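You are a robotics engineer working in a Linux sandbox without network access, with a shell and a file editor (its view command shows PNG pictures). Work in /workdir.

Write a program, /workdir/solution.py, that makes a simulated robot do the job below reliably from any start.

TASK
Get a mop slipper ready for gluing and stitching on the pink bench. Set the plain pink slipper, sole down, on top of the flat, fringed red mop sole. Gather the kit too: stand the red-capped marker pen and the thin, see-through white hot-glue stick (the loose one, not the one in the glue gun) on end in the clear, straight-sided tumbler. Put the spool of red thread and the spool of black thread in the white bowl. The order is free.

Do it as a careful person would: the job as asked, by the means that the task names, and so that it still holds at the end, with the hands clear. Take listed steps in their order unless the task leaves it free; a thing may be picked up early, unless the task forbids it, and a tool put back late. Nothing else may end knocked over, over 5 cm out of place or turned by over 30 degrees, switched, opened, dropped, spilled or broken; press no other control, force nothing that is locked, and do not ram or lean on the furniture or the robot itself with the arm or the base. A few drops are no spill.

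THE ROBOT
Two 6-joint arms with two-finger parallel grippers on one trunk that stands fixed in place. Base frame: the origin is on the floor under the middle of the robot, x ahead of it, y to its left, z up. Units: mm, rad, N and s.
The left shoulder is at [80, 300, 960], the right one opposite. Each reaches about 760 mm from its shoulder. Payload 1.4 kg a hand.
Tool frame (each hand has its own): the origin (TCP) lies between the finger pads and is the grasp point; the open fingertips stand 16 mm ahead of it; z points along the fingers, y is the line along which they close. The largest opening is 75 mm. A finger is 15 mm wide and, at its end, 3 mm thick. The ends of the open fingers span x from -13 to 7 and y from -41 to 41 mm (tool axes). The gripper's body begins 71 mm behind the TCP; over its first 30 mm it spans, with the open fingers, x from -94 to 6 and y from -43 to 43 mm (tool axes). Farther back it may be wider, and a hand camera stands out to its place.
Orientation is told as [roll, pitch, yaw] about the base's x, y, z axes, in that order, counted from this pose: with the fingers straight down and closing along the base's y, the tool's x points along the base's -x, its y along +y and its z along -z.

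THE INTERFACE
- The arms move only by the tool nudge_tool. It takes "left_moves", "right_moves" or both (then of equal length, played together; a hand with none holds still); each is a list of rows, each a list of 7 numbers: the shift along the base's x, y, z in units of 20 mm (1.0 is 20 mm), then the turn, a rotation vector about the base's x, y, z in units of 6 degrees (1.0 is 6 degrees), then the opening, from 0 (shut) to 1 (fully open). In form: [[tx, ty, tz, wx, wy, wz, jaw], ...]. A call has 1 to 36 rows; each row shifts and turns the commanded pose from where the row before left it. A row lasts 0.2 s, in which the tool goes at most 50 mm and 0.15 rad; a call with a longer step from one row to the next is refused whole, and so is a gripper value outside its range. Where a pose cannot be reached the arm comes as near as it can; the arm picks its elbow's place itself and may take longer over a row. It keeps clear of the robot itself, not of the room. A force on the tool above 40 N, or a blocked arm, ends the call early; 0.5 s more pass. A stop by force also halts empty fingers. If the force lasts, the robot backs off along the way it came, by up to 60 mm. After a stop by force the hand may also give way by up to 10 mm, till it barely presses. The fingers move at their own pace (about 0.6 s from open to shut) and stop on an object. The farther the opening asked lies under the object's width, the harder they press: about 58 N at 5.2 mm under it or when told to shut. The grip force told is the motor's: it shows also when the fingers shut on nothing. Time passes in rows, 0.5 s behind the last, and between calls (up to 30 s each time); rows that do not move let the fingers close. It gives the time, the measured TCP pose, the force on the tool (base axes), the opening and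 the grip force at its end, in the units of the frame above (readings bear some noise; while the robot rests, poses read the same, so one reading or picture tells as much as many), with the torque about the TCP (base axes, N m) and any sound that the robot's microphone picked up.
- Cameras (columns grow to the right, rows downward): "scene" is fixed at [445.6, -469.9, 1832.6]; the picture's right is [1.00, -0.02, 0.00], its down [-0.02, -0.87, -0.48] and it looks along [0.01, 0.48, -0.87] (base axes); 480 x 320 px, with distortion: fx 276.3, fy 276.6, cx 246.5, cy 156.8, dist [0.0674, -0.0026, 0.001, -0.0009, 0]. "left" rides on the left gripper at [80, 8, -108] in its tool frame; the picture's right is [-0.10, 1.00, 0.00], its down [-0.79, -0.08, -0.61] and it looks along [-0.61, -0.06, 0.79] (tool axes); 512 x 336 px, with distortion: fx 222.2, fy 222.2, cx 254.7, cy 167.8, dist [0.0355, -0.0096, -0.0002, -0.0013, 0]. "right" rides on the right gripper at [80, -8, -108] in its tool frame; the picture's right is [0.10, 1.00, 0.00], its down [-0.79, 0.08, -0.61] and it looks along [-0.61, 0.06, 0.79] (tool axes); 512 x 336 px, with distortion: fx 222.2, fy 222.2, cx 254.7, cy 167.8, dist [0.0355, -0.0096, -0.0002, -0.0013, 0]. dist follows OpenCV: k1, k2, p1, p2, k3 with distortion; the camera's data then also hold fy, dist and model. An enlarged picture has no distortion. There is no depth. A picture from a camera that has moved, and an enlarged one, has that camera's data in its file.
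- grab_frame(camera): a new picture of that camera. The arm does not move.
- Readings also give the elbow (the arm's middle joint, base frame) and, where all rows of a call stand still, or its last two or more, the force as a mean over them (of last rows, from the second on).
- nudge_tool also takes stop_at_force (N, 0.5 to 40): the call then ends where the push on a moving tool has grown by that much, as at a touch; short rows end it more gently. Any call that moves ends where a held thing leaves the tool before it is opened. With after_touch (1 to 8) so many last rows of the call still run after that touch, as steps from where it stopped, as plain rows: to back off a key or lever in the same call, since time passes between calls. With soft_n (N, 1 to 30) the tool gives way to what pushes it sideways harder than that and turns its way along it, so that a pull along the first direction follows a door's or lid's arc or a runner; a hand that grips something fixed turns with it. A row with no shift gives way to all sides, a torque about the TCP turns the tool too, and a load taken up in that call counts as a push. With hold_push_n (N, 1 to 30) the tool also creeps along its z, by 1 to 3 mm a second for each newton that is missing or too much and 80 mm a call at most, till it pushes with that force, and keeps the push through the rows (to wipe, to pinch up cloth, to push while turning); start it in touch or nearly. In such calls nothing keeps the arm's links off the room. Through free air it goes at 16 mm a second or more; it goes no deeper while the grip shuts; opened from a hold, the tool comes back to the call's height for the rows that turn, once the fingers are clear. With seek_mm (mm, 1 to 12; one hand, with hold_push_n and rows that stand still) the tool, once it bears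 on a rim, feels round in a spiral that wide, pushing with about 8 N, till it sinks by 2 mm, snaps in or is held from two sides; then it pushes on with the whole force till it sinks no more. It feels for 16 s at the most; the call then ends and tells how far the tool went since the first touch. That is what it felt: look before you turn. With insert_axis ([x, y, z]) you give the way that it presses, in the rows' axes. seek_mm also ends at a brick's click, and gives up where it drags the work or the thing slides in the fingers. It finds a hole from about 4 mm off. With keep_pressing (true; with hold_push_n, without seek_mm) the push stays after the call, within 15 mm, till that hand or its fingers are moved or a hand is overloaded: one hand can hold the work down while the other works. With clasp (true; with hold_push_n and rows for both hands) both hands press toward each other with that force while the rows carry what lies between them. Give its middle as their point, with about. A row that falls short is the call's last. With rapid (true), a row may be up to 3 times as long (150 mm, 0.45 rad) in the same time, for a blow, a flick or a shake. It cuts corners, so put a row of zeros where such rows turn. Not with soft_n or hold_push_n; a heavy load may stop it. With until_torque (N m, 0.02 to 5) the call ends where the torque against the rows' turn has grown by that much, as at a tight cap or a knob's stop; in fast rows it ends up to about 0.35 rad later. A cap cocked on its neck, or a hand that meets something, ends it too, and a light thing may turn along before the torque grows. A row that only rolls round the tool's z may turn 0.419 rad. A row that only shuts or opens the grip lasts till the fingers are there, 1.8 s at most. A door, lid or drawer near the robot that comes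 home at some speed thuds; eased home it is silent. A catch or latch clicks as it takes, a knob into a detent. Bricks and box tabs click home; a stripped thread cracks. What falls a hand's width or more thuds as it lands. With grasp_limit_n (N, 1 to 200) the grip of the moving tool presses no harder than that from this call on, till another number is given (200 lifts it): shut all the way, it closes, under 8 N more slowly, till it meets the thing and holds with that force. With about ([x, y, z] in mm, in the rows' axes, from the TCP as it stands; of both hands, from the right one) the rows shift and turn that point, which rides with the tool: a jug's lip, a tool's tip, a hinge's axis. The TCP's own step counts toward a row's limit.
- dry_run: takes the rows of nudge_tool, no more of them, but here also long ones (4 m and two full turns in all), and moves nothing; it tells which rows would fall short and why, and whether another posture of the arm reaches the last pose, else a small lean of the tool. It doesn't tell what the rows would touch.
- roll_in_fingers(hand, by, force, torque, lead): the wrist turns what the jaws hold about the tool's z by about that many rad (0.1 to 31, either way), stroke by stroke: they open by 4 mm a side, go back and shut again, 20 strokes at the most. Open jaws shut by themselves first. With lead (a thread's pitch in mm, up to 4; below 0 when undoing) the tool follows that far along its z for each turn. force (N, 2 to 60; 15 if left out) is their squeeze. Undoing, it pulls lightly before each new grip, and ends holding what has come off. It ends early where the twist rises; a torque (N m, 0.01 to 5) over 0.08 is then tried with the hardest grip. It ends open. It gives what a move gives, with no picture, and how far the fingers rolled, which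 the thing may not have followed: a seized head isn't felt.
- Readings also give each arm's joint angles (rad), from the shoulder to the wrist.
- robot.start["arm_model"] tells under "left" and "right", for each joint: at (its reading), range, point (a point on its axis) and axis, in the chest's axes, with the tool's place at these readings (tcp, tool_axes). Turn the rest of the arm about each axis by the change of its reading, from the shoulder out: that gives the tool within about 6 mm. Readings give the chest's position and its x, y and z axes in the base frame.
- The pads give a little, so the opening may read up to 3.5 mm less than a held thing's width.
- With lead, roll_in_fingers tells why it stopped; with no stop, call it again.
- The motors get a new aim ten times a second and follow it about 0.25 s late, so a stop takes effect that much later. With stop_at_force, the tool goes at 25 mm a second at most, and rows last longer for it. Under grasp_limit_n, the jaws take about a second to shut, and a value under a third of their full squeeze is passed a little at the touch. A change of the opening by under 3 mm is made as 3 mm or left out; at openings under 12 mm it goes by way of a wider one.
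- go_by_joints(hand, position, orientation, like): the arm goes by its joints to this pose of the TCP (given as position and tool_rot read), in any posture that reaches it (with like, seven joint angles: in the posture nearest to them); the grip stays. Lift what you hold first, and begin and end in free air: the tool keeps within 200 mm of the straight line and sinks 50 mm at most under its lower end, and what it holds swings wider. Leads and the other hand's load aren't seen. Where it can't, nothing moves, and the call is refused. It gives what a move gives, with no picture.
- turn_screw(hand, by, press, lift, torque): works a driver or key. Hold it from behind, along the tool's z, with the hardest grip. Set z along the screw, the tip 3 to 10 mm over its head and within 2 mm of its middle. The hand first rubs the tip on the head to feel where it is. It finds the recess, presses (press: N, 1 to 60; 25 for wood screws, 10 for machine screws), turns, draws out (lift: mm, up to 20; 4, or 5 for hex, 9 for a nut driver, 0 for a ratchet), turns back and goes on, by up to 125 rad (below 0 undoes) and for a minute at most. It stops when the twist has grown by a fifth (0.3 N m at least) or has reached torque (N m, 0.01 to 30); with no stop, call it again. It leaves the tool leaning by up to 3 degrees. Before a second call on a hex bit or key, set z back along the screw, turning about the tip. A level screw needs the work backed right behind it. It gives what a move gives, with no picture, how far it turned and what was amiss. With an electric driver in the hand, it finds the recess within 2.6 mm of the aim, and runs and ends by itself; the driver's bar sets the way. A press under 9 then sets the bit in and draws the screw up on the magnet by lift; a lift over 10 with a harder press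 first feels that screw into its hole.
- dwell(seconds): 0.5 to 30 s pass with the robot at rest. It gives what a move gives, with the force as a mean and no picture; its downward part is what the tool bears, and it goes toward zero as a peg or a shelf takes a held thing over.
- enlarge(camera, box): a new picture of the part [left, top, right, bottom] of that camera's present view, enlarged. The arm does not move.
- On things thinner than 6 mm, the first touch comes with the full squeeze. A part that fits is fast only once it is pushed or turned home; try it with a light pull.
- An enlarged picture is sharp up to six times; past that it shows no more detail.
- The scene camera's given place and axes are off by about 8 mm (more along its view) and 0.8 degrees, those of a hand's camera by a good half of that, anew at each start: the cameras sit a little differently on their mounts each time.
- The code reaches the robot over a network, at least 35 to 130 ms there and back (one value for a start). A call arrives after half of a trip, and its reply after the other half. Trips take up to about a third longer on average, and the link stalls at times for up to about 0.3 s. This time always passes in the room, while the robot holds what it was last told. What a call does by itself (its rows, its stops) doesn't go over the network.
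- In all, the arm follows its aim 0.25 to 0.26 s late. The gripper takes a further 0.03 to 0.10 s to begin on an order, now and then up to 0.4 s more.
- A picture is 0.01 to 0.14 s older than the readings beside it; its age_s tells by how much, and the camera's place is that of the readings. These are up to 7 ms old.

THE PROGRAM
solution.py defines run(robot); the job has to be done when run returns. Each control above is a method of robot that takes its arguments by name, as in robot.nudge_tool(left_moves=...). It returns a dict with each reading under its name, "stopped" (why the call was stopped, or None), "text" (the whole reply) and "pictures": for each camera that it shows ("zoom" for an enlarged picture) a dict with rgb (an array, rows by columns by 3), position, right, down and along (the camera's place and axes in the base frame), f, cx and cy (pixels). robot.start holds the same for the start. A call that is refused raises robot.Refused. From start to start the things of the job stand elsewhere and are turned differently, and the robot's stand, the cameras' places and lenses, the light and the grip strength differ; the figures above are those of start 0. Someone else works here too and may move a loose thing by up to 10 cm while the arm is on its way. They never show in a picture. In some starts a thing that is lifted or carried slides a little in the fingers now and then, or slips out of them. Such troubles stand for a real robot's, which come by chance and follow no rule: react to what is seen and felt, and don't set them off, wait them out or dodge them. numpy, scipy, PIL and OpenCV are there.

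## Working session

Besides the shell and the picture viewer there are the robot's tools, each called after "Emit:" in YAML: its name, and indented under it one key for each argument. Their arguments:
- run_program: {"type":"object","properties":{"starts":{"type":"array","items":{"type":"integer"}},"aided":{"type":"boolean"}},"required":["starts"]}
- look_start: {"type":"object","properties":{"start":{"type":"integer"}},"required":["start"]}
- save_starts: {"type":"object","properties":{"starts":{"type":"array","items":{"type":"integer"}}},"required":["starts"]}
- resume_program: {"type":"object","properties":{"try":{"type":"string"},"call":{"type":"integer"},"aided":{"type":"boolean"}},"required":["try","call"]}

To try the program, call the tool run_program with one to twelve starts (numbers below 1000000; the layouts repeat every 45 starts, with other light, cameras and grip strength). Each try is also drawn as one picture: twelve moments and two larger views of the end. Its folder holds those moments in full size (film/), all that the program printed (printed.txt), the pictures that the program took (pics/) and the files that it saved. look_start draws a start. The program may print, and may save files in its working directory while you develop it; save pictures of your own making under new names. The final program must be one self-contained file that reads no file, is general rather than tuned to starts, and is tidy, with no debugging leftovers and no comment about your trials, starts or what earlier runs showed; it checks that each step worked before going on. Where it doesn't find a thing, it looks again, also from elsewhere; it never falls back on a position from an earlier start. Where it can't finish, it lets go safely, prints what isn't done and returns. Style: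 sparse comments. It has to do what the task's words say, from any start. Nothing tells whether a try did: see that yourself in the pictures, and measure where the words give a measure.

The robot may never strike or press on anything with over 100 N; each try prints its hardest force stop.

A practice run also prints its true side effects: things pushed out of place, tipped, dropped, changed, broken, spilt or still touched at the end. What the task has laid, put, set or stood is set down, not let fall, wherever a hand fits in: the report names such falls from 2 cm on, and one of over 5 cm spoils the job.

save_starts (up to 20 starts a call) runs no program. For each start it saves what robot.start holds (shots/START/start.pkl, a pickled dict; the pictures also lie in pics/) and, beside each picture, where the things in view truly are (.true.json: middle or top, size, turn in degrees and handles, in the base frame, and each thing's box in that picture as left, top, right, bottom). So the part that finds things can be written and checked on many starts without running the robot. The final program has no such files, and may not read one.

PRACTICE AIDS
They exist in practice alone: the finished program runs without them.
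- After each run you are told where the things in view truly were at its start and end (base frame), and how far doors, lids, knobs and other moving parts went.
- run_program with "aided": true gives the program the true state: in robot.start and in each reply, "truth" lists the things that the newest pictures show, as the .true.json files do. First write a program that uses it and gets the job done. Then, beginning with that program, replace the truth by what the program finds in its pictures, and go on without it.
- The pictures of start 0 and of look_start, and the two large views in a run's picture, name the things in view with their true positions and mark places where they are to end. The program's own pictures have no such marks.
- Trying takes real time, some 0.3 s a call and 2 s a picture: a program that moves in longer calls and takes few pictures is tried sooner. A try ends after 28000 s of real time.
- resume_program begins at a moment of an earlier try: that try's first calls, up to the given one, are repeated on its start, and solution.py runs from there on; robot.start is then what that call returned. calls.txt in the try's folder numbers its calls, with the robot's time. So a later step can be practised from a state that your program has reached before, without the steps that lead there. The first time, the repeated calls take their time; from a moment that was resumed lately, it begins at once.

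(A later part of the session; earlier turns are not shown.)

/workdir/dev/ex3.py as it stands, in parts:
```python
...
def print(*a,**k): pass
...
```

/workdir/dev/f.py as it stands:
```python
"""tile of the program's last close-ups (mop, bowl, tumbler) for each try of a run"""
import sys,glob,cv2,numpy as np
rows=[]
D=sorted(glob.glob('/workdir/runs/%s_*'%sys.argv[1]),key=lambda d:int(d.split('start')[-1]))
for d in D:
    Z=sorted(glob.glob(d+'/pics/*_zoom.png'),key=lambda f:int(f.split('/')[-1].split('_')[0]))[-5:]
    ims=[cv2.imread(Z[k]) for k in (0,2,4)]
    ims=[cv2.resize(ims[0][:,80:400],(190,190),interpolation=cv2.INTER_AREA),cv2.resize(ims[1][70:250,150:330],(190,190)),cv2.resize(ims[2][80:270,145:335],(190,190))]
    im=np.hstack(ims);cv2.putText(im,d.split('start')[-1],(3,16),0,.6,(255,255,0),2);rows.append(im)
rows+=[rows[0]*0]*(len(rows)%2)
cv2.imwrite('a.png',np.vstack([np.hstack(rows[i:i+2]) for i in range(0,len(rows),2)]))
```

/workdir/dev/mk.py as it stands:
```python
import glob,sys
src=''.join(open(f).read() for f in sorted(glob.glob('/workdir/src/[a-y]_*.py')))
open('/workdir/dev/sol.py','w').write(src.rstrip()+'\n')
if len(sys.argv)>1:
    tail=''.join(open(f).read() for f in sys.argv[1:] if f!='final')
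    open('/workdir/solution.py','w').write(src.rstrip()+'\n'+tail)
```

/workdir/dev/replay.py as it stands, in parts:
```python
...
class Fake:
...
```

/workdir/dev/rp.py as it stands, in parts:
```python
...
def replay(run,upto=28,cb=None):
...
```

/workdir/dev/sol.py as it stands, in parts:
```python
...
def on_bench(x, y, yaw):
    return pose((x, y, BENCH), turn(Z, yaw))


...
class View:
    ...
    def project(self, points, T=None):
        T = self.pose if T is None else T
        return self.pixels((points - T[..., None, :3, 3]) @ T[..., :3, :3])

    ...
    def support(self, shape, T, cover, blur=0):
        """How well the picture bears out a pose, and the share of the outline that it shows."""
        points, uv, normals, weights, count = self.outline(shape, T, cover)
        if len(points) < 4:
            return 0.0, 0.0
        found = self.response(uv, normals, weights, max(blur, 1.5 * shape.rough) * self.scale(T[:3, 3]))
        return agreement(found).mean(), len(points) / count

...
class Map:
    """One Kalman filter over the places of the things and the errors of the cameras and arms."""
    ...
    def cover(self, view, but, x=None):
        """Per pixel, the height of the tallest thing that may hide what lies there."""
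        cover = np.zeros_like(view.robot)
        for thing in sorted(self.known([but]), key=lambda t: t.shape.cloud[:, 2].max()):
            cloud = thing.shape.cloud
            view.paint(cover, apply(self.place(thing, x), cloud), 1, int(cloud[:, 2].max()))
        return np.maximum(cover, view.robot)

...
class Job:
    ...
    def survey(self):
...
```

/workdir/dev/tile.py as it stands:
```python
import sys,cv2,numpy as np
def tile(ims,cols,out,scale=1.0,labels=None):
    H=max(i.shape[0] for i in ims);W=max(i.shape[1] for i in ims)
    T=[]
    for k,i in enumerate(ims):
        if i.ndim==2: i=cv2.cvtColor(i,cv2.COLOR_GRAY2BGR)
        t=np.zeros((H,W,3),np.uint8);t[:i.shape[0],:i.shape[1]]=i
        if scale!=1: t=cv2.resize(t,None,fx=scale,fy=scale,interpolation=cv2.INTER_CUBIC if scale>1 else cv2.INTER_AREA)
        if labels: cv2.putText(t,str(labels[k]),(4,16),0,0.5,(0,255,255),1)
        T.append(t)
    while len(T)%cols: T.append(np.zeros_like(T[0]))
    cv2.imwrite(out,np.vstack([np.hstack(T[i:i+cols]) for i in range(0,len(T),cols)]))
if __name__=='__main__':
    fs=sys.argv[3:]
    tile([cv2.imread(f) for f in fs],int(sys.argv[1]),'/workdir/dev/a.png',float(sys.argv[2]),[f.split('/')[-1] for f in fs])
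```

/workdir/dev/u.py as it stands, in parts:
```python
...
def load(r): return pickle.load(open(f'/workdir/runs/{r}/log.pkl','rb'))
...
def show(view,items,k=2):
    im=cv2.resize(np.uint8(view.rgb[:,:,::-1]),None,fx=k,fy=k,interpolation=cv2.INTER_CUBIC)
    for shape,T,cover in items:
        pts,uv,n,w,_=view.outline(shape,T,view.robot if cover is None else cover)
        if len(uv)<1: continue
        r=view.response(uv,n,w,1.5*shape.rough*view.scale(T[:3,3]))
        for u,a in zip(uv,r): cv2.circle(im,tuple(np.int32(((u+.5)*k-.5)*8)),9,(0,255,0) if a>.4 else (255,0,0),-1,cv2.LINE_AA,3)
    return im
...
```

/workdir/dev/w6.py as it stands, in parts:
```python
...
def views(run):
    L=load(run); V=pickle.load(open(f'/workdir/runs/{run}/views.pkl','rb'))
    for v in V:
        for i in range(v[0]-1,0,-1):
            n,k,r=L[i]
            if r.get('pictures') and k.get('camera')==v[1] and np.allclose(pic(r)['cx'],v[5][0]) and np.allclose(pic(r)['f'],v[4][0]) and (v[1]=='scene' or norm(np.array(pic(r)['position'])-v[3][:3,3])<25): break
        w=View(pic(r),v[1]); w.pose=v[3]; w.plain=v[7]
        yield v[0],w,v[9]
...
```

View /workdir/dev/a.png

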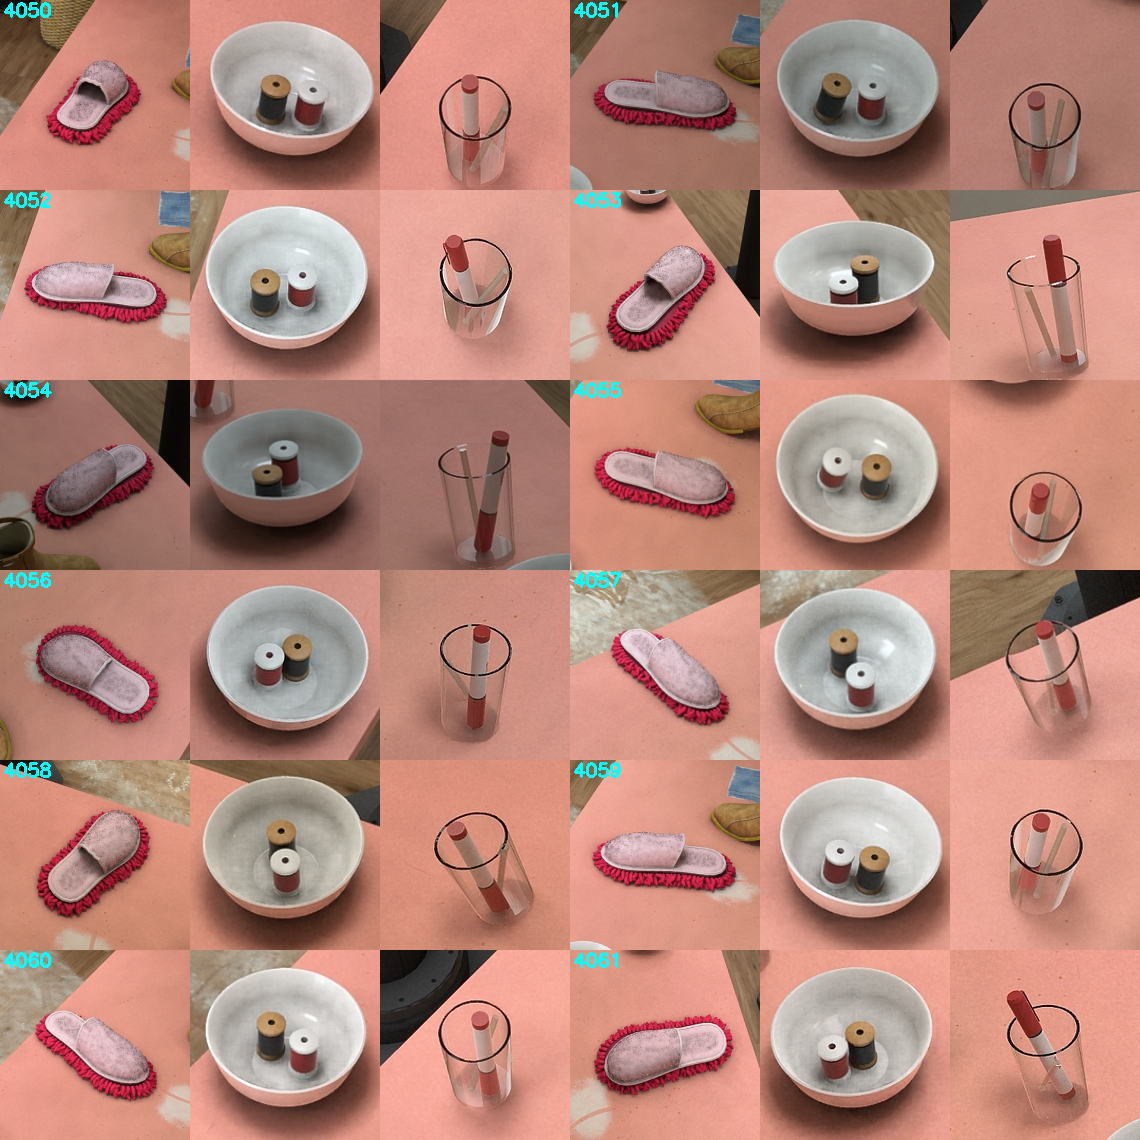

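```bash
cd /workdir/dev; cat > f2.py <<'E'
import sys,glob,cv2,numpy as np
ims=[]
for s in sys.argv[2:]:
    d='/workdir/runs/%s_start%s'%(sys.argv[1],s)
    Z=sorted(glob.glob(d+'/pics/*_zoom.png'),key=lambda f:int(f.split('/')[-1].split('_')[0]))
    im=cv2.resize(cv2.imread(Z[-1])[100:280,175:325],None,fx=2.2,fy=2.2,interpolation=cv2.INTER_CUBIC)
    cv2.putText(im,s,(3,16),0,.6,(255,255,0),2);ims.append(im)
cv2.imwrite('b.png',np.hstack(ims))
E
python3 f2.py 030 4057 4058 4061
```

```text
(no output)
```

View /workdir/dev/b.png

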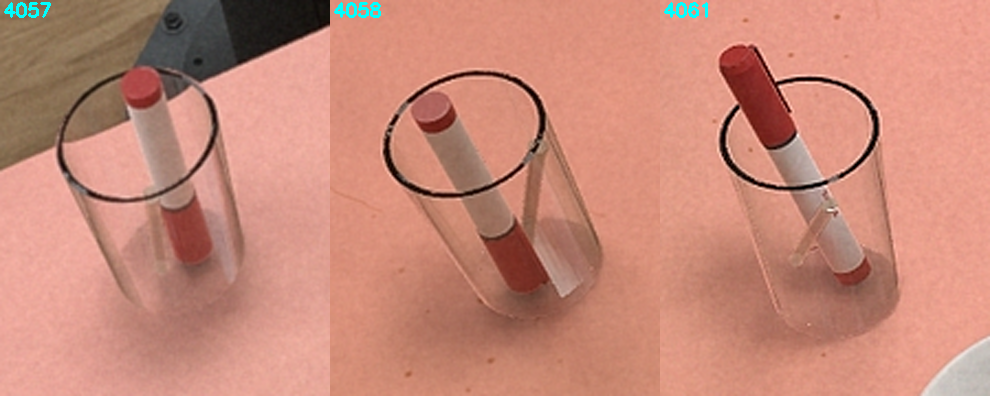

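Emit:
run_program:
  starts: [4062,4063,4064,4065,4066,4067,4068,4069,4070,4071,4072]

```text
start 4062: the program ran to its end; ended at 350 s after 194 calls; force stops 0; side effects: none; picture: runs/031_start4062/film.png
truly, at the start (base frame, mm): thread spool middle [728.0, -6.0, 821.0], turned -103.0 degrees; white bowl middle [540.0, 30.0, 831.0], turned 0.0 degrees; thread spool middle [554.0, -232.0, 821.0], turned 144.0 degrees; glue stick middle [490.0, -110.0, 803.0], turned 90.0 degrees; tumbler middle [643.0, -170.0, 855.0], turned 162.0 degrees; marker pen middle [501.0, -315.0, 809.0], turned -1.0 degrees; right-foot plain slipper middle [698.0, 182.0, 834.0], turned 175.0 degrees; mop sole middle [699.0, 411.0, 808.0], turned 157.0 degrees; craft drawer middle [670.0, 300.0, 673.0], slid to 0.0 (shut 0.0, open 340.0); mending drawer middle [670.0, -233.0, 673.0], slid to 0.0 (shut 0.0, open 340.0)
truly, at the end (base frame, mm): thread spool middle [517.0, 31.0, 828.0], turned -119.0 degrees; white bowl middle [540.0, 30.0, 831.0], turned 0.0 degrees; thread spool middle [556.0, 38.0, 828.0], turned 170.0 degrees; glue stick middle [656.0, -166.0, 856.0], turned -123.0 degrees; tumbler middle [643.0, -170.0, 855.0], turned 163.0 degrees; marker pen middle [635.0, -168.0, 877.0], turned 0.0 degrees; right-foot plain slipper middle [693.0, 403.0, 850.0], turned 157.0 degrees; mop sole middle [699.0, 411.0, 808.0], turned 157.0 degrees
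truly, parts that move: craft drawer slides from 0 (shut) to 340 (open) mm: 0 at the start, 0 to 0 on the way, 0 at the end; mending drawer slides from 0 (shut) to 340 (open) mm: 0 at the start, 0 to 0 on the way, 0 at the end; glue gun trigger slides from 0 (shut) to 14 (open) mm: -0 at the start, -0 to -0 on the way, -0 at the end

start 4063: the program ran to its end; ended at 344 s after 193 calls; force stops 0; side effects: none; picture: runs/031_start4063/film.png
truly, at the start (base frame, mm): thread spool middle [681.0, -102.0, 821.0], turned -164.0 degrees; white bowl middle [520.0, 0.0, 831.0], turned 161.0 degrees; thread spool middle [638.0, -165.0, 821.0], turned -73.0 degrees; glue stick middle [531.0, -269.0, 803.0], turned -117.0 degrees; tumbler middle [674.0, -308.0, 855.0], turned 3.0 degrees; marker pen middle [546.0, -399.0, 809.0], turned 28.0 degrees; right-foot plain slipper middle [600.0, 161.0, 834.0], turned 0.0 degrees; mop sole middle [586.0, 398.0, 808.0], turned -159.0 degrees; mending drawer middle [670.0, -283.0, 673.0], slid to 0.0 (shut 0.0, open 340.0); craft drawer middle [670.0, 250.0, 673.0], slid to 0.0 (shut 0.0, open 340.0)
truly, at the end (base frame, mm): thread spool middle [535.0, 9.0, 828.0], turned -149.0 degrees; white bowl middle [520.0, 0.0, 831.0], turned 161.0 degrees; thread spool middle [503.0, -13.0, 828.0], turned -53.0 degrees; glue stick middle [689.0, -309.0, 857.0], turned 21.0 degrees; tumbler middle [674.0, -308.0, 855.0], turned 3.0 degrees; marker pen middle [666.0, -301.0, 877.0], turned -97.0 degrees; right-foot plain slipper middle [587.0, 399.0, 850.0], turned 21.0 degrees; mop sole middle [588.0, 397.0, 808.0], turned -160.0 degrees
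truly, parts that move: mending drawer slides from 0 (shut) to 340 (open) mm: 0 at the start, 0 to 0 on the way, 0 at the end; craft drawer slides from 0 (shut) to 340 (open) mm: 0 at the start, 0 to 0 on the way, 0 at the end; glue gun trigger slides from 0 (shut) to 14 (open) mm: -0 at the start, -0 to -0 on the way, -0 at the end; loaded glue stick slides from 0 (shut) to 80 (open) mm: 0 at the start, 0 to 0 on the way, 0 at the end; glue gun switch slides from 0 (shut) to 12 (open) mm: 0 at the start, 0 to 0 on the way, 0 at the end

start 4064: the program ran to its end; ended at 345 s after 184 calls; force stops 0; side effects: none; picture: runs/031_start4064/film.png
truly, at the start (base frame, mm): thread spool middle [728.0, -120.0, 821.0], turned -96.0 degrees; white bowl middle [629.0, 11.0, 831.0], turned -84.0 degrees; thread spool middle [515.0, -110.0, 821.0], turned 121.0 degrees; glue stick middle [505.0, -189.0, 803.0], turned -171.0 degrees; tumbler middle [680.0, -256.0, 855.0], turned -125.0 degrees; marker pen middle [552.0, -393.0, 809.0], turned 33.0 degrees; right-foot plain slipper middle [600.0, 161.0, 834.0], turned 0.0 degrees; mop sole middle [646.0, 375.0, 808.0], turned 178.0 degrees; mending drawer middle [670.0, -283.0, 673.0], slid to 0.0 (shut 0.0, open 340.0); craft drawer middle [670.0, 250.0, 673.0], slid to 0.0 (shut 0.0, open 340.0)
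truly, at the end (base frame, mm): thread spool middle [647.0, 16.0, 828.0], turned -82.0 degrees; white bowl middle [629.0, 11.0, 831.0], turned -84.0 degrees; thread spool middle [620.0, 8.0, 828.0], turned 122.0 degrees; tumbler middle [680.0, -256.0, 855.0], turned -125.0 degrees; marker pen middle [687.0, -244.0, 876.0], turned 34.0 degrees; right-foot plain slipper middle [643.0, 376.0, 850.0], turned -3.0 degrees; mop sole middle [646.0, 375.0, 808.0], turned 178.0 degrees
truly, parts that move: mending drawer slides from 0 (shut) to 340 (open) mm: 0 at the start, 0 to 0 on the way, 0 at the end; craft drawer slides from 0 (shut) to 340 (open) mm: 0 at the start, 0 to 0 on the way, 0 at the end; glue gun trigger slides from 0 (shut) to 14 (open) mm: -0 at the start, -0 to -0 on the way, -0 at the end; loaded glue stick slides from 0 (shut) to 80 (open) mm: 0 at the start, 0 to 0 on the way, 0 at the end; glue gun switch slides from 0 (shut) to 12 (open) mm: 0 at the start, 0 to 0 on the way, 0 at the end

start 4065: the program ran to its end; ended at 319 s after 179 calls; force stops 0; side effects: none; picture: runs/031_start4065/film.png
truly, at the start (base frame, mm): thread spool middle [580.0, -217.0, 821.0], turned 37.0 degrees; white bowl middle [557.0, -17.0, 831.0], turned 92.0 degrees; thread spool middle [693.0, -146.0, 821.0], turned 117.0 degrees; glue stick middle [482.0, -205.0, 803.0], turned 108.0 degrees; tumbler middle [628.0, -365.0, 855.0], turned -103.0 degrees; marker pen middle [506.0, -373.0, 809.0], turned -113.0 degrees; right-foot plain slipper middle [647.0, 168.0, 834.0], turned 8.0 degrees; mop sole middle [762.0, 360.0, 808.0], turned 2.0 degrees; mending drawer middle [670.0, -283.0, 673.0], slid to 0.0 (shut 0.0, open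 340.0); craft drawer middle [670.0, 250.0, 673.0], slid to 0.0 (shut 0.0, open 340.0)
truly, at the end (base frame, mm): thread spool middle [571.0, -11.0, 828.0], turned 57.0 degrees; white bowl middle [557.0, -17.0, 831.0], turned 92.0 degrees; thread spool middle [541.0, -26.0, 828.0], turned 145.0 degrees; tumbler middle [628.0, -365.0, 855.0], turned -102.0 degrees; marker pen middle [616.0, -361.0, 877.0], turned 0.0 degrees; right-foot plain slipper middle [760.0, 360.0, 850.0], turned 4.0 degrees; mop sole middle [762.0, 360.0, 808.0], turned 2.0 degrees
truly, parts that move: mending drawer slides from 0 (shut) to 340 (open) mm: 0 at the start, 0 to 0 on the way, 0 at the end; craft drawer slides from 0 (shut) to 340 (open) mm: 0 at the start, 0 to 0 on the way, 0 at the end; glue gun trigger slides from 0 (shut) to 14 (open) mm: -0 at the start, -0 to -0 on the way, -0 at the end; loaded glue stick slides from 0 (shut) to 80 (open) mm: 0 at the start, 0 to 0 on the way, 0 at the end; glue gun switch slides from 0 (shut) to 12 (open) mm: 0 at the start, 0 to 0 on the way, 0 at the end

start 4066: the program ran to its end; ended at 456 s after 222 calls; force stops 0; side effects: none; picture: runs/031_start4066/film.png
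truly, at the start (base frame, mm): thread spool middle [713.0, -162.0, 821.0], turned -32.0 degrees; white bowl middle [535.0, 50.0, 831.0], turned 74.0 degrees; thread spool middle [675.0, -52.0, 821.0], turned -13.0 degrees; glue stick middle [480.0, -151.0, 803.0], turned 72.0 degrees; tumbler middle [633.0, -165.0, 855.0], turned 89.0 degrees; marker pen middle [594.0, -356.0, 809.0], turned -165.0 degrees; right-foot plain slipper middle [600.0, 211.0, 834.0], turned 0.0 degrees; mop sole middle [537.0, 448.0, 808.0], turned -89.0 degrees; craft drawer middle [670.0, 300.0, 673.0], slid to 0.0 (shut 0.0, open 340.0); mending drawer middle [670.0, -233.0, 673.0], slid to 0.0 (shut 0.0, open 340.0)
truly, at the end (base frame, mm): thread spool middle [521.0, 32.0, 830.0], turned -62.0 degrees; white bowl middle [535.0, 50.0, 831.0], turned 74.0 degrees; thread spool middle [551.0, 61.0, 828.0], turned 12.0 degrees; glue stick middle [645.0, -176.0, 857.0], turned -31.0 degrees; tumbler middle [633.0, -165.0, 855.0], turned 89.0 degrees; marker pen middle [617.0, -157.0, 876.0], turned 177.0 degrees; right-foot plain slipper middle [539.0, 445.0, 850.0], turned 87.0 degrees; mop sole middle [537.0, 448.0, 808.0], turned -89.0 degrees
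truly, parts that move: craft drawer slides from 0 (shut) to 340 (open) mm: 0 at the start, 0 to 0 on the way, 0 at the end; mending drawer slides from 0 (shut) to 340 (open) mm: 0 at the start, 0 to 0 on the way, 0 at the end; glue gun trigger slides from 0 (shut) to 14 (open) mm: -0 at the start, -0 to -0 on the way, -0 at the end; glue gun switch slides from 0 (shut) to 12 (open) mm: 0 at the start, 0 to 0 on the way, 0 at the end; loaded glue stick slides from 0 (shut) to 80 (open) mm: 0 at the start, 0 to 0 on the way, 0 at the end

start 4067: the program ran to its end; ended at 323 s after 190 calls; force stops 0; side effects: none; picture: runs/031_start4067/film.png
truly, at the start (base frame, mm): thread spool middle [658.0, -107.0, 821.0], turned 2.0 degrees; white bowl middle [532.0, -90.0, 831.0], turned -164.0 degrees; thread spool middle [576.0, -226.0, 821.0], turned 123.0 degrees; glue stick middle [558.0, -314.0, 803.0], turned 81.0 degrees; tumbler middle [726.0, -295.0, 855.0], turned 114.0 degrees; marker pen middle [632.0, -350.0, 809.0], turned -73.0 degrees; right-foot plain slipper middle [576.0, 118.0, 834.0], turned 0.0 degrees; mop sole middle [663.0, 282.0, 808.0], turned 6.0 degrees; mending drawer middle [670.0, -333.0, 673.0], slid to 0.0 (shut 0.0, open 340.0); craft drawer middle [670.0, 200.0, 673.0], slid to 0.0 (shut 0.0, open 340.0)
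truly, at the end (base frame, mm): thread spool middle [550.0, -80.0, 828.0], turned 19.0 degrees; white bowl middle [532.0, -90.0, 831.0], turned -164.0 degrees; thread spool middle [516.0, -98.0, 828.0], turned 140.0 degrees; tumbler middle [726.0, -295.0, 855.0], turned 114.0 degrees; marker pen middle [717.0, -292.0, 877.0], turned 36.0 degrees; right-foot plain slipper middle [664.0, 288.0, 850.0], turned 6.0 degrees; mop sole middle [663.0, 282.0, 808.0], turned 6.0 degrees
truly, parts that move: mending drawer slides from 0 (shut) to 340 (open) mm: 0 at the start, 0 to 0 on the way, 0 at the end; craft drawer slides from 0 (shut) to 340 (open) mm: 0 at the start, 0 to 0 on the way, 0 at the end; glue gun trigger slides from 0 (shut) to 14 (open) mm: -0 at the start, -0 to -0 on the way, -0 at the end; glue gun switch slides from 0 (shut) to 12 (open) mm: 0 at the start, 0 to 0 on the way, 0 at the end; loaded glue stick slides from 0 (shut) to 80 (open) mm: 0 at the start, 0 to 0 on the way, 0 at the end

start 4068: the program ran to its end; ended at 448 s after 212 calls; force stops 0; side effects: none; picture: runs/031_start4068/film.png
truly, at the start (base frame, mm): thread spool middle [780.0, 11.0, 821.0], turned 148.0 degrees; white bowl middle [590.0, 30.0, 831.0], turned 0.0 degrees; thread spool middle [636.0, -86.0, 821.0], turned 143.0 degrees; glue stick middle [535.0, -114.0, 803.0], turned -46.0 degrees; tumbler middle [777.0, -182.0, 855.0], turned -163.0 degrees; marker pen middle [527.0, -275.0, 809.0], turned 68.0 degrees; right-foot plain slipper middle [650.0, 211.0, 834.0], turned 0.0 degrees; mop sole middle [701.0, 420.0, 808.0], turned 20.0 degrees; craft drawer middle [720.0, 300.0, 673.0], slid to 0.0 (shut 0.0, open 340.0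); mending drawer middle [720.0, -233.0, 673.0], slid to 0.0 (shut 0.0, open 340.0)
truly, at the end (base frame, mm): thread spool middle [587.0, 7.0, 831.0], turned 167.0 degrees; white bowl middle [590.0, 30.0, 831.0], turned 0.0 degrees; thread spool middle [609.0, 41.0, 828.0], turned 108.0 degrees; glue stick middle [763.0, -184.0, 856.0], turned -24.0 degrees; tumbler middle [777.0, -182.0, 855.0], turned -163.0 degrees; marker pen middle [783.0, -174.0, 877.0], turned 13.0 degrees; right-foot plain slipper middle [701.0, 417.0, 850.0], turned 21.0 degrees; mop sole middle [701.0, 420.0, 808.0], turned 20.0 degrees
truly, parts that move: craft drawer slides from 0 (shut) to 340 (open) mm: 0 at the start, 0 to 0 on the way, 0 at the end; mending drawer slides from 0 (shut) to 340 (open) mm: 0 at the start, 0 to 0 on the way, 0 at the end; glue gun trigger slides from 0 (shut) to 14 (open) mm: -0 at the start, -0 to -0 on the way, -0 at the end; glue gun switch slides from 0 (shut) to 12 (open) mm: 0 at the start, 0 to 0 on the way, 0 at the end

start 4069: the program ran to its end; ended at 318 s after 188 calls; force stops 0; side effects: none; picture: runs/031_start4069/film.png
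truly, at the start (base frame, mm): thread spool middle [726.0, -212.0, 821.0], turned 29.0 degrees; white bowl middle [530.0, -37.0, 831.0], turned 162.0 degrees; thread spool middle [656.0, -68.0, 821.0], turned -70.0 degrees; glue stick middle [544.0, -188.0, 803.0], turned 1.0 degrees; tumbler middle [697.0, -353.0, 855.0], turned 30.0 degrees; marker pen middle [516.0, -289.0, 809.0], turned 129.0 degrees; right-foot plain slipper middle [659.0, 132.0, 834.0], turned -5.0 degrees; mop sole middle [676.0, 380.0, 808.0], turned -160.0 degrees; mending drawer middle [670.0, -283.0, 673.0], slid to 0.0 (shut 0.0, open 340.0); craft drawer middle [670.0, 250.0, 673.0], slid to 0.0 (shut 0.0, open 340.0)
truly, at the end (base frame, mm): thread spool middle [545.0, -28.0, 828.0], turned 51.0 degrees; white bowl middle [530.0, -37.0, 831.0], turned 162.0 degrees; thread spool middle [520.0, -53.0, 828.0], turned -39.0 degrees; tumbler middle [697.0, -353.0, 855.0], turned 31.0 degrees; marker pen middle [697.0, -339.0, 877.0], turned 70.0 degrees; right-foot plain slipper middle [670.0, 384.0, 850.0], turned 17.0 degrees; mop sole middle [676.0, 380.0, 808.0], turned -160.0 degrees
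truly, parts that move: mending drawer slides from 0 (shut) to 340 (open) mm: 0 at the start, 0 to 0 on the way, 0 at the end; craft drawer slides from 0 (shut) to 340 (open) mm: 0 at the start, 0 to 0 on the way, 0 at the end; glue gun trigger slides from 0 (shut) to 14 (open) mm: -0 at the start, -0 to -0 on the way, -0 at the end; glue gun switch slides from 0 (shut) to 12 (open) mm: 0 at the start, 0 to 0 on the way, 0 at the end; loaded glue stick slides from 0 (shut) to 80 (open) mm: 0 at the start, 0 to 0 on the way, 0 at the end

start 4070: the program ran to its end; ended at 546 s after 255 calls; force stops 0; side effects: none; picture: runs/031_start4070/film.png
truly, at the start (base frame, mm): thread spool middle [659.0, -106.0, 821.0], turned -153.0 degrees; white bowl middle [533.0, -42.0, 831.0], turned -87.0 degrees; thread spool middle [679.0, -275.0, 821.0], turned 37.0 degrees; glue stick middle [486.0, -177.0, 803.0], turned 167.0 degrees; tumbler middle [555.0, -260.0, 855.0], turned 114.0 degrees; marker pen middle [612.0, -386.0, 809.0], turned 164.0 degrees; right-foot plain slipper middle [636.0, 164.0, 834.0], turned 3.0 degrees; mop sole middle [644.0, 382.0, 808.0], turned 177.0 degrees; mending drawer middle [670.0, -333.0, 673.0], slid to 0.0 (shut 0.0, open 340.0); craft drawer middle [670.0, 200.0, 673.0], slid to 0.0 (shut 0.0, open 340.0)
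truly, at the end (base frame, mm): thread spool middle [550.0, -35.0, 828.0], turned -161.0 degrees; white bowl middle [533.0, -42.0, 831.0], turned -87.0 degrees; thread spool middle [515.0, -51.0, 828.0], turned -1.0 degrees; glue stick middle [486.0, -177.0, 803.0], turned 167.0 degrees; tumbler middle [555.0, -260.0, 855.0], turned 114.0 degrees; marker pen middle [554.0, -270.0, 877.0], turned -52.0 degrees; right-foot plain slipper middle [640.0, 377.0, 850.0], turned -5.0 degrees; mop sole middle [644.0, 382.0, 808.0], turned 177.0 degrees
truly, parts that move: mending drawer slides from 0 (shut) to 340 (open) mm: 0 at the start, 0 to 0 on the way, 0 at the end; craft drawer slides from 0 (shut) to 340 (open) mm: 0 at the start, 0 to 0 on the way, 0 at the end; glue gun trigger slides from 0 (shut) to 14 (open) mm: -0 at the start, -0 to -0 on the way, -0 at the end; loaded glue stick slides from 0 (shut) to 80 (open) mm: 0 at the start, 0 to 0 on the way, 0 at the end; shoe care drawer slides from 0 (shut) to 340 (open) mm: 0 at the start, 0 to 0 on the way, 0 at the end
Not done: the glue stick is not in its place (tumbler).

start 4071: the program ran to its end; ended at 322 s after 186 calls; force stops 0; side effects: none; picture: runs/031_start4071/film.png
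truly, at the start (base frame, mm): thread spool middle [718.0, -213.0, 821.0], turned 26.0 degrees; white bowl middle [643.0, -30.0, 831.0], turned 165.0 degrees; thread spool middle [554.0, -279.0, 821.0], turned 38.0 degrees; glue stick middle [464.0, -162.0, 803.0], turned 98.0 degrees; tumbler middle [684.0, -317.0, 855.0], turned 151.0 degrees; marker pen middle [559.0, -400.0, 809.0], turned 138.0 degrees; right-foot plain slipper middle [611.0, 150.0, 834.0], turned 1.0 degrees; mop sole middle [626.0, 356.0, 808.0], turned 7.0 degrees; mending drawer middle [670.0, -283.0, 673.0], slid to 0.0 (shut 0.0, open 340.0); craft drawer middle [670.0, 250.0, 673.0], slid to 0.0 (shut 0.0, open 340.0)
truly, at the end (base frame, mm): thread spool middle [655.0, -29.0, 828.0], turned 62.0 degrees; white bowl middle [643.0, -30.0, 831.0], turned 165.0 degrees; thread spool middle [627.0, -37.0, 830.0], turned 61.0 degrees; tumbler middle [684.0, -317.0, 855.0], turned 151.0 degrees; marker pen middle [695.0, -321.0, 875.0], turned 147.0 degrees; right-foot plain slipper middle [626.0, 353.0, 850.0], turned 6.0 degrees; mop sole middle [626.0, 356.0, 808.0], turned 7.0 degrees
truly, parts that move: mending drawer slides from 0 (shut) to 340 (open) mm: 0 at the start, 0 to 0 on the way, 0 at the end; craft drawer slides from 0 (shut) to 340 (open) mm: 0 at the start, 0 to 0 on the way, 0 at the end; glue gun trigger slides from 0 (shut) to 14 (open) mm: -0 at the start, -0 to -0 on the way, -0 at the end; loaded glue stick slides from 0 (shut) to 80 (open) mm: 0 at the start, 0 to 0 on the way, 0 at the end; glue gun switch slides from 0 (shut) to 12 (open) mm: 0 at the start, 0 to 0 on the way, 0 at the end

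start 4072: the program ran to its end; ended at 330 s after 178 calls; force stops 0; side effects: none; picture: runs/031_start4072/film.png
truly, at the start (base frame, mm): thread spool middle [675.0, -244.0, 821.0], turned -130.0 degrees; white bowl middle [649.0, -28.0, 831.0], turned 94.0 degrees; thread spool middle [588.0, -152.0, 821.0], turned -11.0 degrees; glue stick middle [480.0, -178.0, 803.0], turned 127.0 degrees; tumbler middle [585.0, -299.0, 855.0], turned -36.0 degrees; marker pen middle [580.0, -415.0, 809.0], turned -146.0 degrees; right-foot plain slipper middle [699.0, 152.0, 834.0], turned 169.0 degrees; mop sole middle [536.0, 410.0, 808.0], turned -90.0 degrees; mending drawer middle [670.0, -283.0, 673.0], slid to 0.0 (shut 0.0, open 340.0); craft drawer middle [670.0, 250.0, 673.0], slid to 0.0 (shut 0.0, open 340.0)
truly, at the end (base frame, mm): thread spool middle [655.0, -10.0, 828.0], turned -79.0 degrees; white bowl middle [649.0, -28.0, 831.0], turned 94.0 degrees; thread spool middle [641.0, -34.0, 828.0], turned 5.0 degrees; tumbler middle [585.0, -299.0, 855.0], turned -36.0 degrees; marker pen middle [586.0, -289.0, 876.0], turned -55.0 degrees; right-foot plain slipper middle [542.0, 408.0, 850.0], turned -90.0 degrees; mop sole middle [536.0, 410.0, 808.0], turned -90.0 degrees
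truly, parts that move: mending drawer slides from 0 (shut) to 340 (open) mm: 0 at the start, 0 to 0 on the way, 0 at the end; craft drawer slides from 0 (shut) to 340 (open) mm: 0 at the start, 0 to 0 on the way, 0 at the end; glue gun trigger slides from 0 (shut) to 14 (open) mm: -0 at the start, -0 to -0 on the way, -0 at the end; loaded glue stick slides from 0 (shut) to 80 (open) mm: 0 at the start, 0 to 0 on the way, 0 at the end; glue gun switch slides from 0 (shut) to 12 (open) mm: 0 at the start, 0 to 0 on the way, 0 at the end
```

```bash
cd /workdir/dev; python3 f.py 031; python3 mk.py tail.py; cat replay.py | head -40
```

```text
"""exact replay of a logged run through dev/sol.py: python3 replay.py RUN"""
import sys,resource,pickle,time,cProfile,pstats,numpy as np
import sol
class End(Exception): pass
class Fake:
    class Refused(Exception): pass
    def __init__(s,L): s.L=L;s.i=0;s.start=L[0][2]
    def __getattr__(s,n):
        def f(**k):
            s.i+=1
            if s.i>=len(s.L) or s.L[s.i][0]!=n: raise End('%d %s'%(s.i,n))
            return s.L[s.i][2]
        return f
if __name__=='__main__':
    L=pickle.load(open(f'/workdir/runs/{sys.argv[1]}/log.pkl','rb'))
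    m0=resource.getrusage(0).ru_maxrss/1e3;p=cProfile.Profile();p.enable()
    try: sol.run(Fake(L))
    except End as e: print('end',e,len(L))
    p.disable();print('rss',m0,resource.getrusage(0).ru_maxrss/1e3)
    pstats.Stats(p).sort_stats('cumtime').print_stats('sol.py',22)
```

View /workdir/dev/a.png

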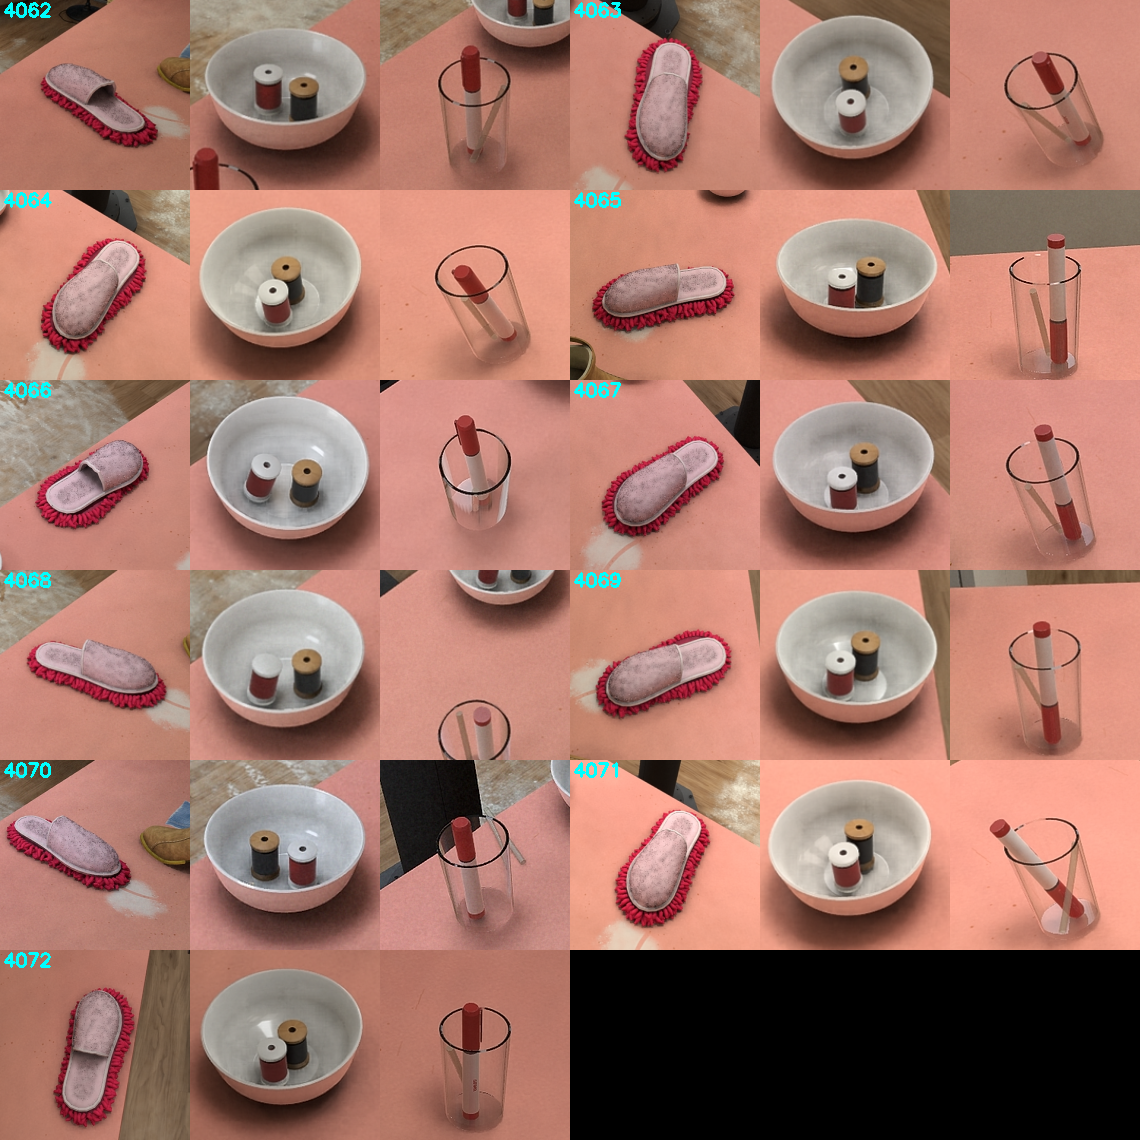

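Emit:
run_program:
  starts: [4070]
  aided: true

```text
start 4070: the program ran to its end; ended at 973 s after 318 calls; force stops 0; side effects: none; picture: runs/032_start4070/film.png
truly, at the start (base frame, mm): thread spool middle [659.0, -106.0, 821.0], turned -153.0 degrees; white bowl middle [533.0, -42.0, 831.0], turned -87.0 degrees; thread spool middle [679.0, -275.0, 821.0], turned 37.0 degrees; glue stick middle [486.0, -177.0, 803.0], turned 167.0 degrees; tumbler middle [555.0, -260.0, 855.0], turned 114.0 degrees; marker pen middle [612.0, -386.0, 809.0], turned 164.0 degrees; right-foot plain slipper middle [636.0, 164.0, 834.0], turned 3.0 degrees; mop sole middle [644.0, 382.0, 808.0], turned 177.0 degrees; mending drawer middle [670.0, -333.0, 673.0], slid to 0.0 (shut 0.0, open 340.0); craft drawer middle [670.0, 200.0, 673.0], slid to 0.0 (shut 0.0, open 340.0)
truly, at the end (base frame, mm): thread spool middle [550.0, -35.0, 828.0], turned -163.0 degrees; white bowl middle [533.0, -42.0, 831.0], turned -87.0 degrees; thread spool middle [518.0, -38.0, 828.0], turned -20.0 degrees; glue stick middle [486.0, -177.0, 803.0], turned 167.0 degrees; tumbler middle [555.0, -260.0, 855.0], turned 114.0 degrees; marker pen middle [553.0, -271.0, 877.0], turned -75.0 degrees; right-foot plain slipper middle [639.0, 380.0, 850.0], turned -6.0 degrees; mop sole middle [644.0, 382.0, 808.0], turned 177.0 degrees
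truly, parts that move: mending drawer slides from 0 (shut) to 340 (open) mm: 0 at the start, 0 to 0 on the way, 0 at the end; craft drawer slides from 0 (shut) to 340 (open) mm: 0 at the start, 0 to 0 on the way, 0 at the end; glue gun trigger slides from 0 (shut) to 14 (open) mm: -0 at the start, -0 to -0 on the way, -0 at the end; loaded glue stick slides from 0 (shut) to 80 (open) mm: 0 at the start, 0 to 0 on the way, 0 at the end
Not done: the glue stick is not in its place (tumbler).
```

```bash
cd /workdir/dev; cp ../solution_030.py.bak ../solution.py; grep -E "glue|choose|SETBACK" ../runs/032_start4070/notes.txt | sed -E 's/(mop s|bowl|slipp|marke|red s|black|tumbl):\[[^]]*\] ?//g' | cut -c1-130 | head -70
```

```text
 14 search [glue stick,inf] -> [0.88,lying,[564.3 471.8 800. ]] 
 14 fuse [scene] -> glue :[-0.71,0.57] 
 14 fuse [scene] -> glue :[-0.69,0.64] 
 14 fuse [scene] -> glue :[0.34,0.90] 
 14 fuse [scene] -> glue :[0.05,0.71] 
 22 fuse [left] -> glue :[0.10,0.83] 
 22 fuse [left] -> glue :[0.31,0.67] 
 22 fuse [left] -> glue :[0.39,0.64] 
 22 fuse [left] -> glue :[0.35,0.83] 
 22 search [glue stick,140] -> [0.47,lying,[426.4 478.1 800. ]] 
 22 search [glue stick,280] -> [0.43,lying,[423.7 319.4 800. ]] 
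 31 search [glue stick,280] -> [0.44,lying,[807.5 351.6 800. ]] 
 41 search [glue stick,280] -> [0.51,lying,[445.7 428.6 800. ]] 
 43 search [glue stick,280] -> [0.50,lying,[790.4 301.4 800. ]] 
 43 in_tumbler [glue stick,left] -> [0.13,[ 578.3 -255.4  855.5]] 
 43 in_place [glue stick,left] -> False 
 45 search [glue stick,280] -> [0.00,None,None] 
 45 in_tumbler [glue stick,left] -> [0.00,[ 556.5 -257.5  859. ]] 
 45 in_place [glue stick,left] -> False 
 47 search [glue stick,280] -> [0.00,None,None] 
 47 in_tumbler [glue stick,left] -> [0.00,[ 556.4 -257.5  859. ]] 
 47 in_place [glue stick,left] -> False 
 49 search [glue stick,280] -> [0.00,None,None] 
 49 in_tumbler [glue stick,left] -> [0.00,[ 556.5 -257.4  859. ]] 
 49 in_place [glue stick,left] -> False 
 51 search [glue stick,280] -> [0.00,None,None] 
 51 in_tumbler [glue stick,left] -> [0.14,[ 550.1 -245.7  851.2]] 
 51 in_place [glue stick,left] -> False 
 53 search [glue stick,280] -> [0.00,None,None] 
 53 in_tumbler [glue stick,left] -> [0.00,[ 556.9 -257.6  859. ]] 
 53 in_place [glue stick,left] -> False 
 55 search [glue stick,280] -> [0.11,lying,[816.2 413.7 800. ]] 
 55 in_tumbler [glue stick,left] -> [0.00,[ 557.  -257.6  859. ]] 
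 55 in_place [glue stick,left] -> False 
 57 search [glue stick,280] -> [0.00,None,None] 
 57 in_tumbler [glue stick,left] -> [0.00,[ 557.  -257.6  859. ]] 
 57 in_place [glue stick,left] -> False 
 59 search [glue stick,280] -> [0.00,None,None] 
 59 in_tumbler [glue stick,left] -> [0.20,[ 530.3 -270.2  859. ]] 
 59 in_place [glue stick,left] -> False 
 62 search [glue stick,280] -> [0.29,lying,[822.1 369.4 800. ]] 
 62 in_tumbler [glue stick,right] -> [0.27,[ 571.1 -267.9  855.3]] 
 62 in_place [glue stick,right] -> False 
 64 search [glue stick,280] -> [0.00,None,None] 
 64 in_tumbler [glue stick,right] -> [0.13,[ 563.3 -242.9  852.2]] 
 64 in_place [glue stick,right] -> False 
 66 search [glue stick,280] -> [0.41,lying,[739.  470.4 800. ]] 
 66 in_tumbler [glue stick,right] -> [0.10,[ 532.8 -247.7  857.9]] 
 66 in_place [glue stick,right] -> False 
 68 search [glue stick,280] -> [0.00,None,None] 
 68 in_tumbler [glue stick,right] -> [0.13,[ 564.3 -263.6  852.9]] 
 68 in_place [glue stick,right] -> False 
 70 search [glue stick,280] -> [0.70,lying,[711.5 272.5 800. ]] 
 70 in_place [glue stick,right] -> False 
 71 find [glue stick] ->  
 71 choose  -> [left,slipper,direct] 
 74 fuse [left] -> glue :[-0.01,1.00] 
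 74 fuse [scene] -> glue :[0.02,1.00] 
 74 search [glue stick,140] -> [0.49,lying,[803.1 352.6 800. ]] 
 74 SETBACK in look the glue stick is not where it was
 77 fuse [scene] -> glue :[-0.02,1.00] 
 77 fuse [scene] -> glue :[-0.03,1.00] 
 77 search [glue stick,140] -> [0.48,lying,[840.2 316.  800. ]] 
 85 search [glue stick,280] -> [0.56,lying,[447.6 176.4 800. ]] 
 87 search [glue stick,280] -> [0.52,lying,[794.2 300.8 800. ]] 
 87 in_tumbler [glue stick,left] -> [0.15,[ 581.8 -259.   856.5]] 
 87 in_place [glue stick,left] -> False 
 89 search [glue stick,280] -> [0.19,lying,[792.8 292.5 800. ]] 
 89 in_tumbler [glue stick,left] -> [0.00,[ 557.4 -257.6  859. ]] 
 89 in_place [glue stick,left] -> False 
```

```bash
cd /workdir/dev; cat u.py | head -50; cat > g4.py <<'E'
from u import *
import sol, replay
L=load(sys.argv[1])
job=sol.Job(replay.Fake(L))
o=sol.Map.search
def s(w,thing,views,within):
    r=o(w,thing,views,within)
    if thing.name=='glue stick':
        print(r[0],r[2][:3,3],np.degrees(np.arctan2(r[2][1,0],r[2][0,0])))
        ims=[]
        for T in (r[2],sol.on_bench(486,-177,np.radians(167))):
            sup=[v.support(r[1],T,w.cover(v,thing)) for v in views]; print(np.round(sup,2).tolist())
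            k=int(np.argmax([x[1] for x in sup])); v=views[k]
            uv=v.project(T[None,:3,3])[0].astype(int)
            im=show(v,[(r[1],T,None)],3); im=cv2.copyMakeBorder(im,200,200,200,200,0)
            ims.append(im[uv[1]*3:uv[1]*3+400,uv[0]*3:uv[0]*3+400])
        cv2.imwrite('a.png',np.hstack(ims)); raise SystemExit
    return r
sol.Map.search=s
job.survey()
E
python3 g4.py 032_start4070
```

```text
import sys,pickle,time,os
sys.path.insert(0,'/workdir/dev')
from sol import *
from tile import tile
np.set_printoptions(precision=2,suppress=True,linewidth=200)
def load(r): return pickle.load(open(f'/workdir/runs/{r}/log.pkl','rb'))
def pic(rep): return list(rep['pictures'].values())[0]
NAMES={'white bowl':'bowl','right-foot plain slipper':'slipper','marker pen':'marker','mop sole':'mop sole','tumbler':'tumbler','glue stick':'glue stick'}
def truths(T):
    o={}
    for t in T:
        n=NAMES.get(t['name'])
        if t['name']=='thread spool': n='spool1' if 'spool0' in o else 'spool0'
        if n: o[n]=np.r_[t['centre'][:2],rad(t['yaw'])]
    return o
def show(view,items,k=2):
    im=cv2.resize(np.uint8(view.rgb[:,:,::-1]),None,fx=k,fy=k,interpolation=cv2.INTER_CUBIC)
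    for shape,T,cover in items:
        pts,uv,n,w,_=view.outline(shape,T,view.robot if cover is None else cover)
        if len(uv)<1: continue
        r=view.response(uv,n,w,1.5*shape.rough*view.scale(T[:3,3]))
        for u,a in zip(uv,r): cv2.circle(im,tuple(np.int32(((u+.5)*k-.5)*8)),9,(0,255,0) if a>.4 else (255,0,0),-1,cv2.LINE_AA,3)
    return im
def benchcol(view):
    G=grid(np.arange(520,850,15),np.arange(-450,500,15),(BENCH,)).T
    uv=view.project(G);uv=uv[view.inside(uv)];uv=uv[view.sample(view.robot,uv)==0]
    return np.float32(np.median(view.sample(view.rgb,uv),0))
def P(p): return pose((p[0],p[1],BENCH),turn(Z,p[2]))
0.8836997916071507 [564.32 471.8  800.  ] 175.9884442590099
[[0.0, 0.0], [0.0, 0.0], [0.98, 0.33], [0.94, 0.38], [0.0, 0.0], [0.0, 0.0], [1.0, 0.33], [0.92, 0.36]]
[[0.42, 0.57], [0.42, 0.57], [0.4, 0.57], [0.0, 0.0], [0.39, 0.52], [0.41, 0.55], [0.0, 0.0], [0.0, 0.0]]
```

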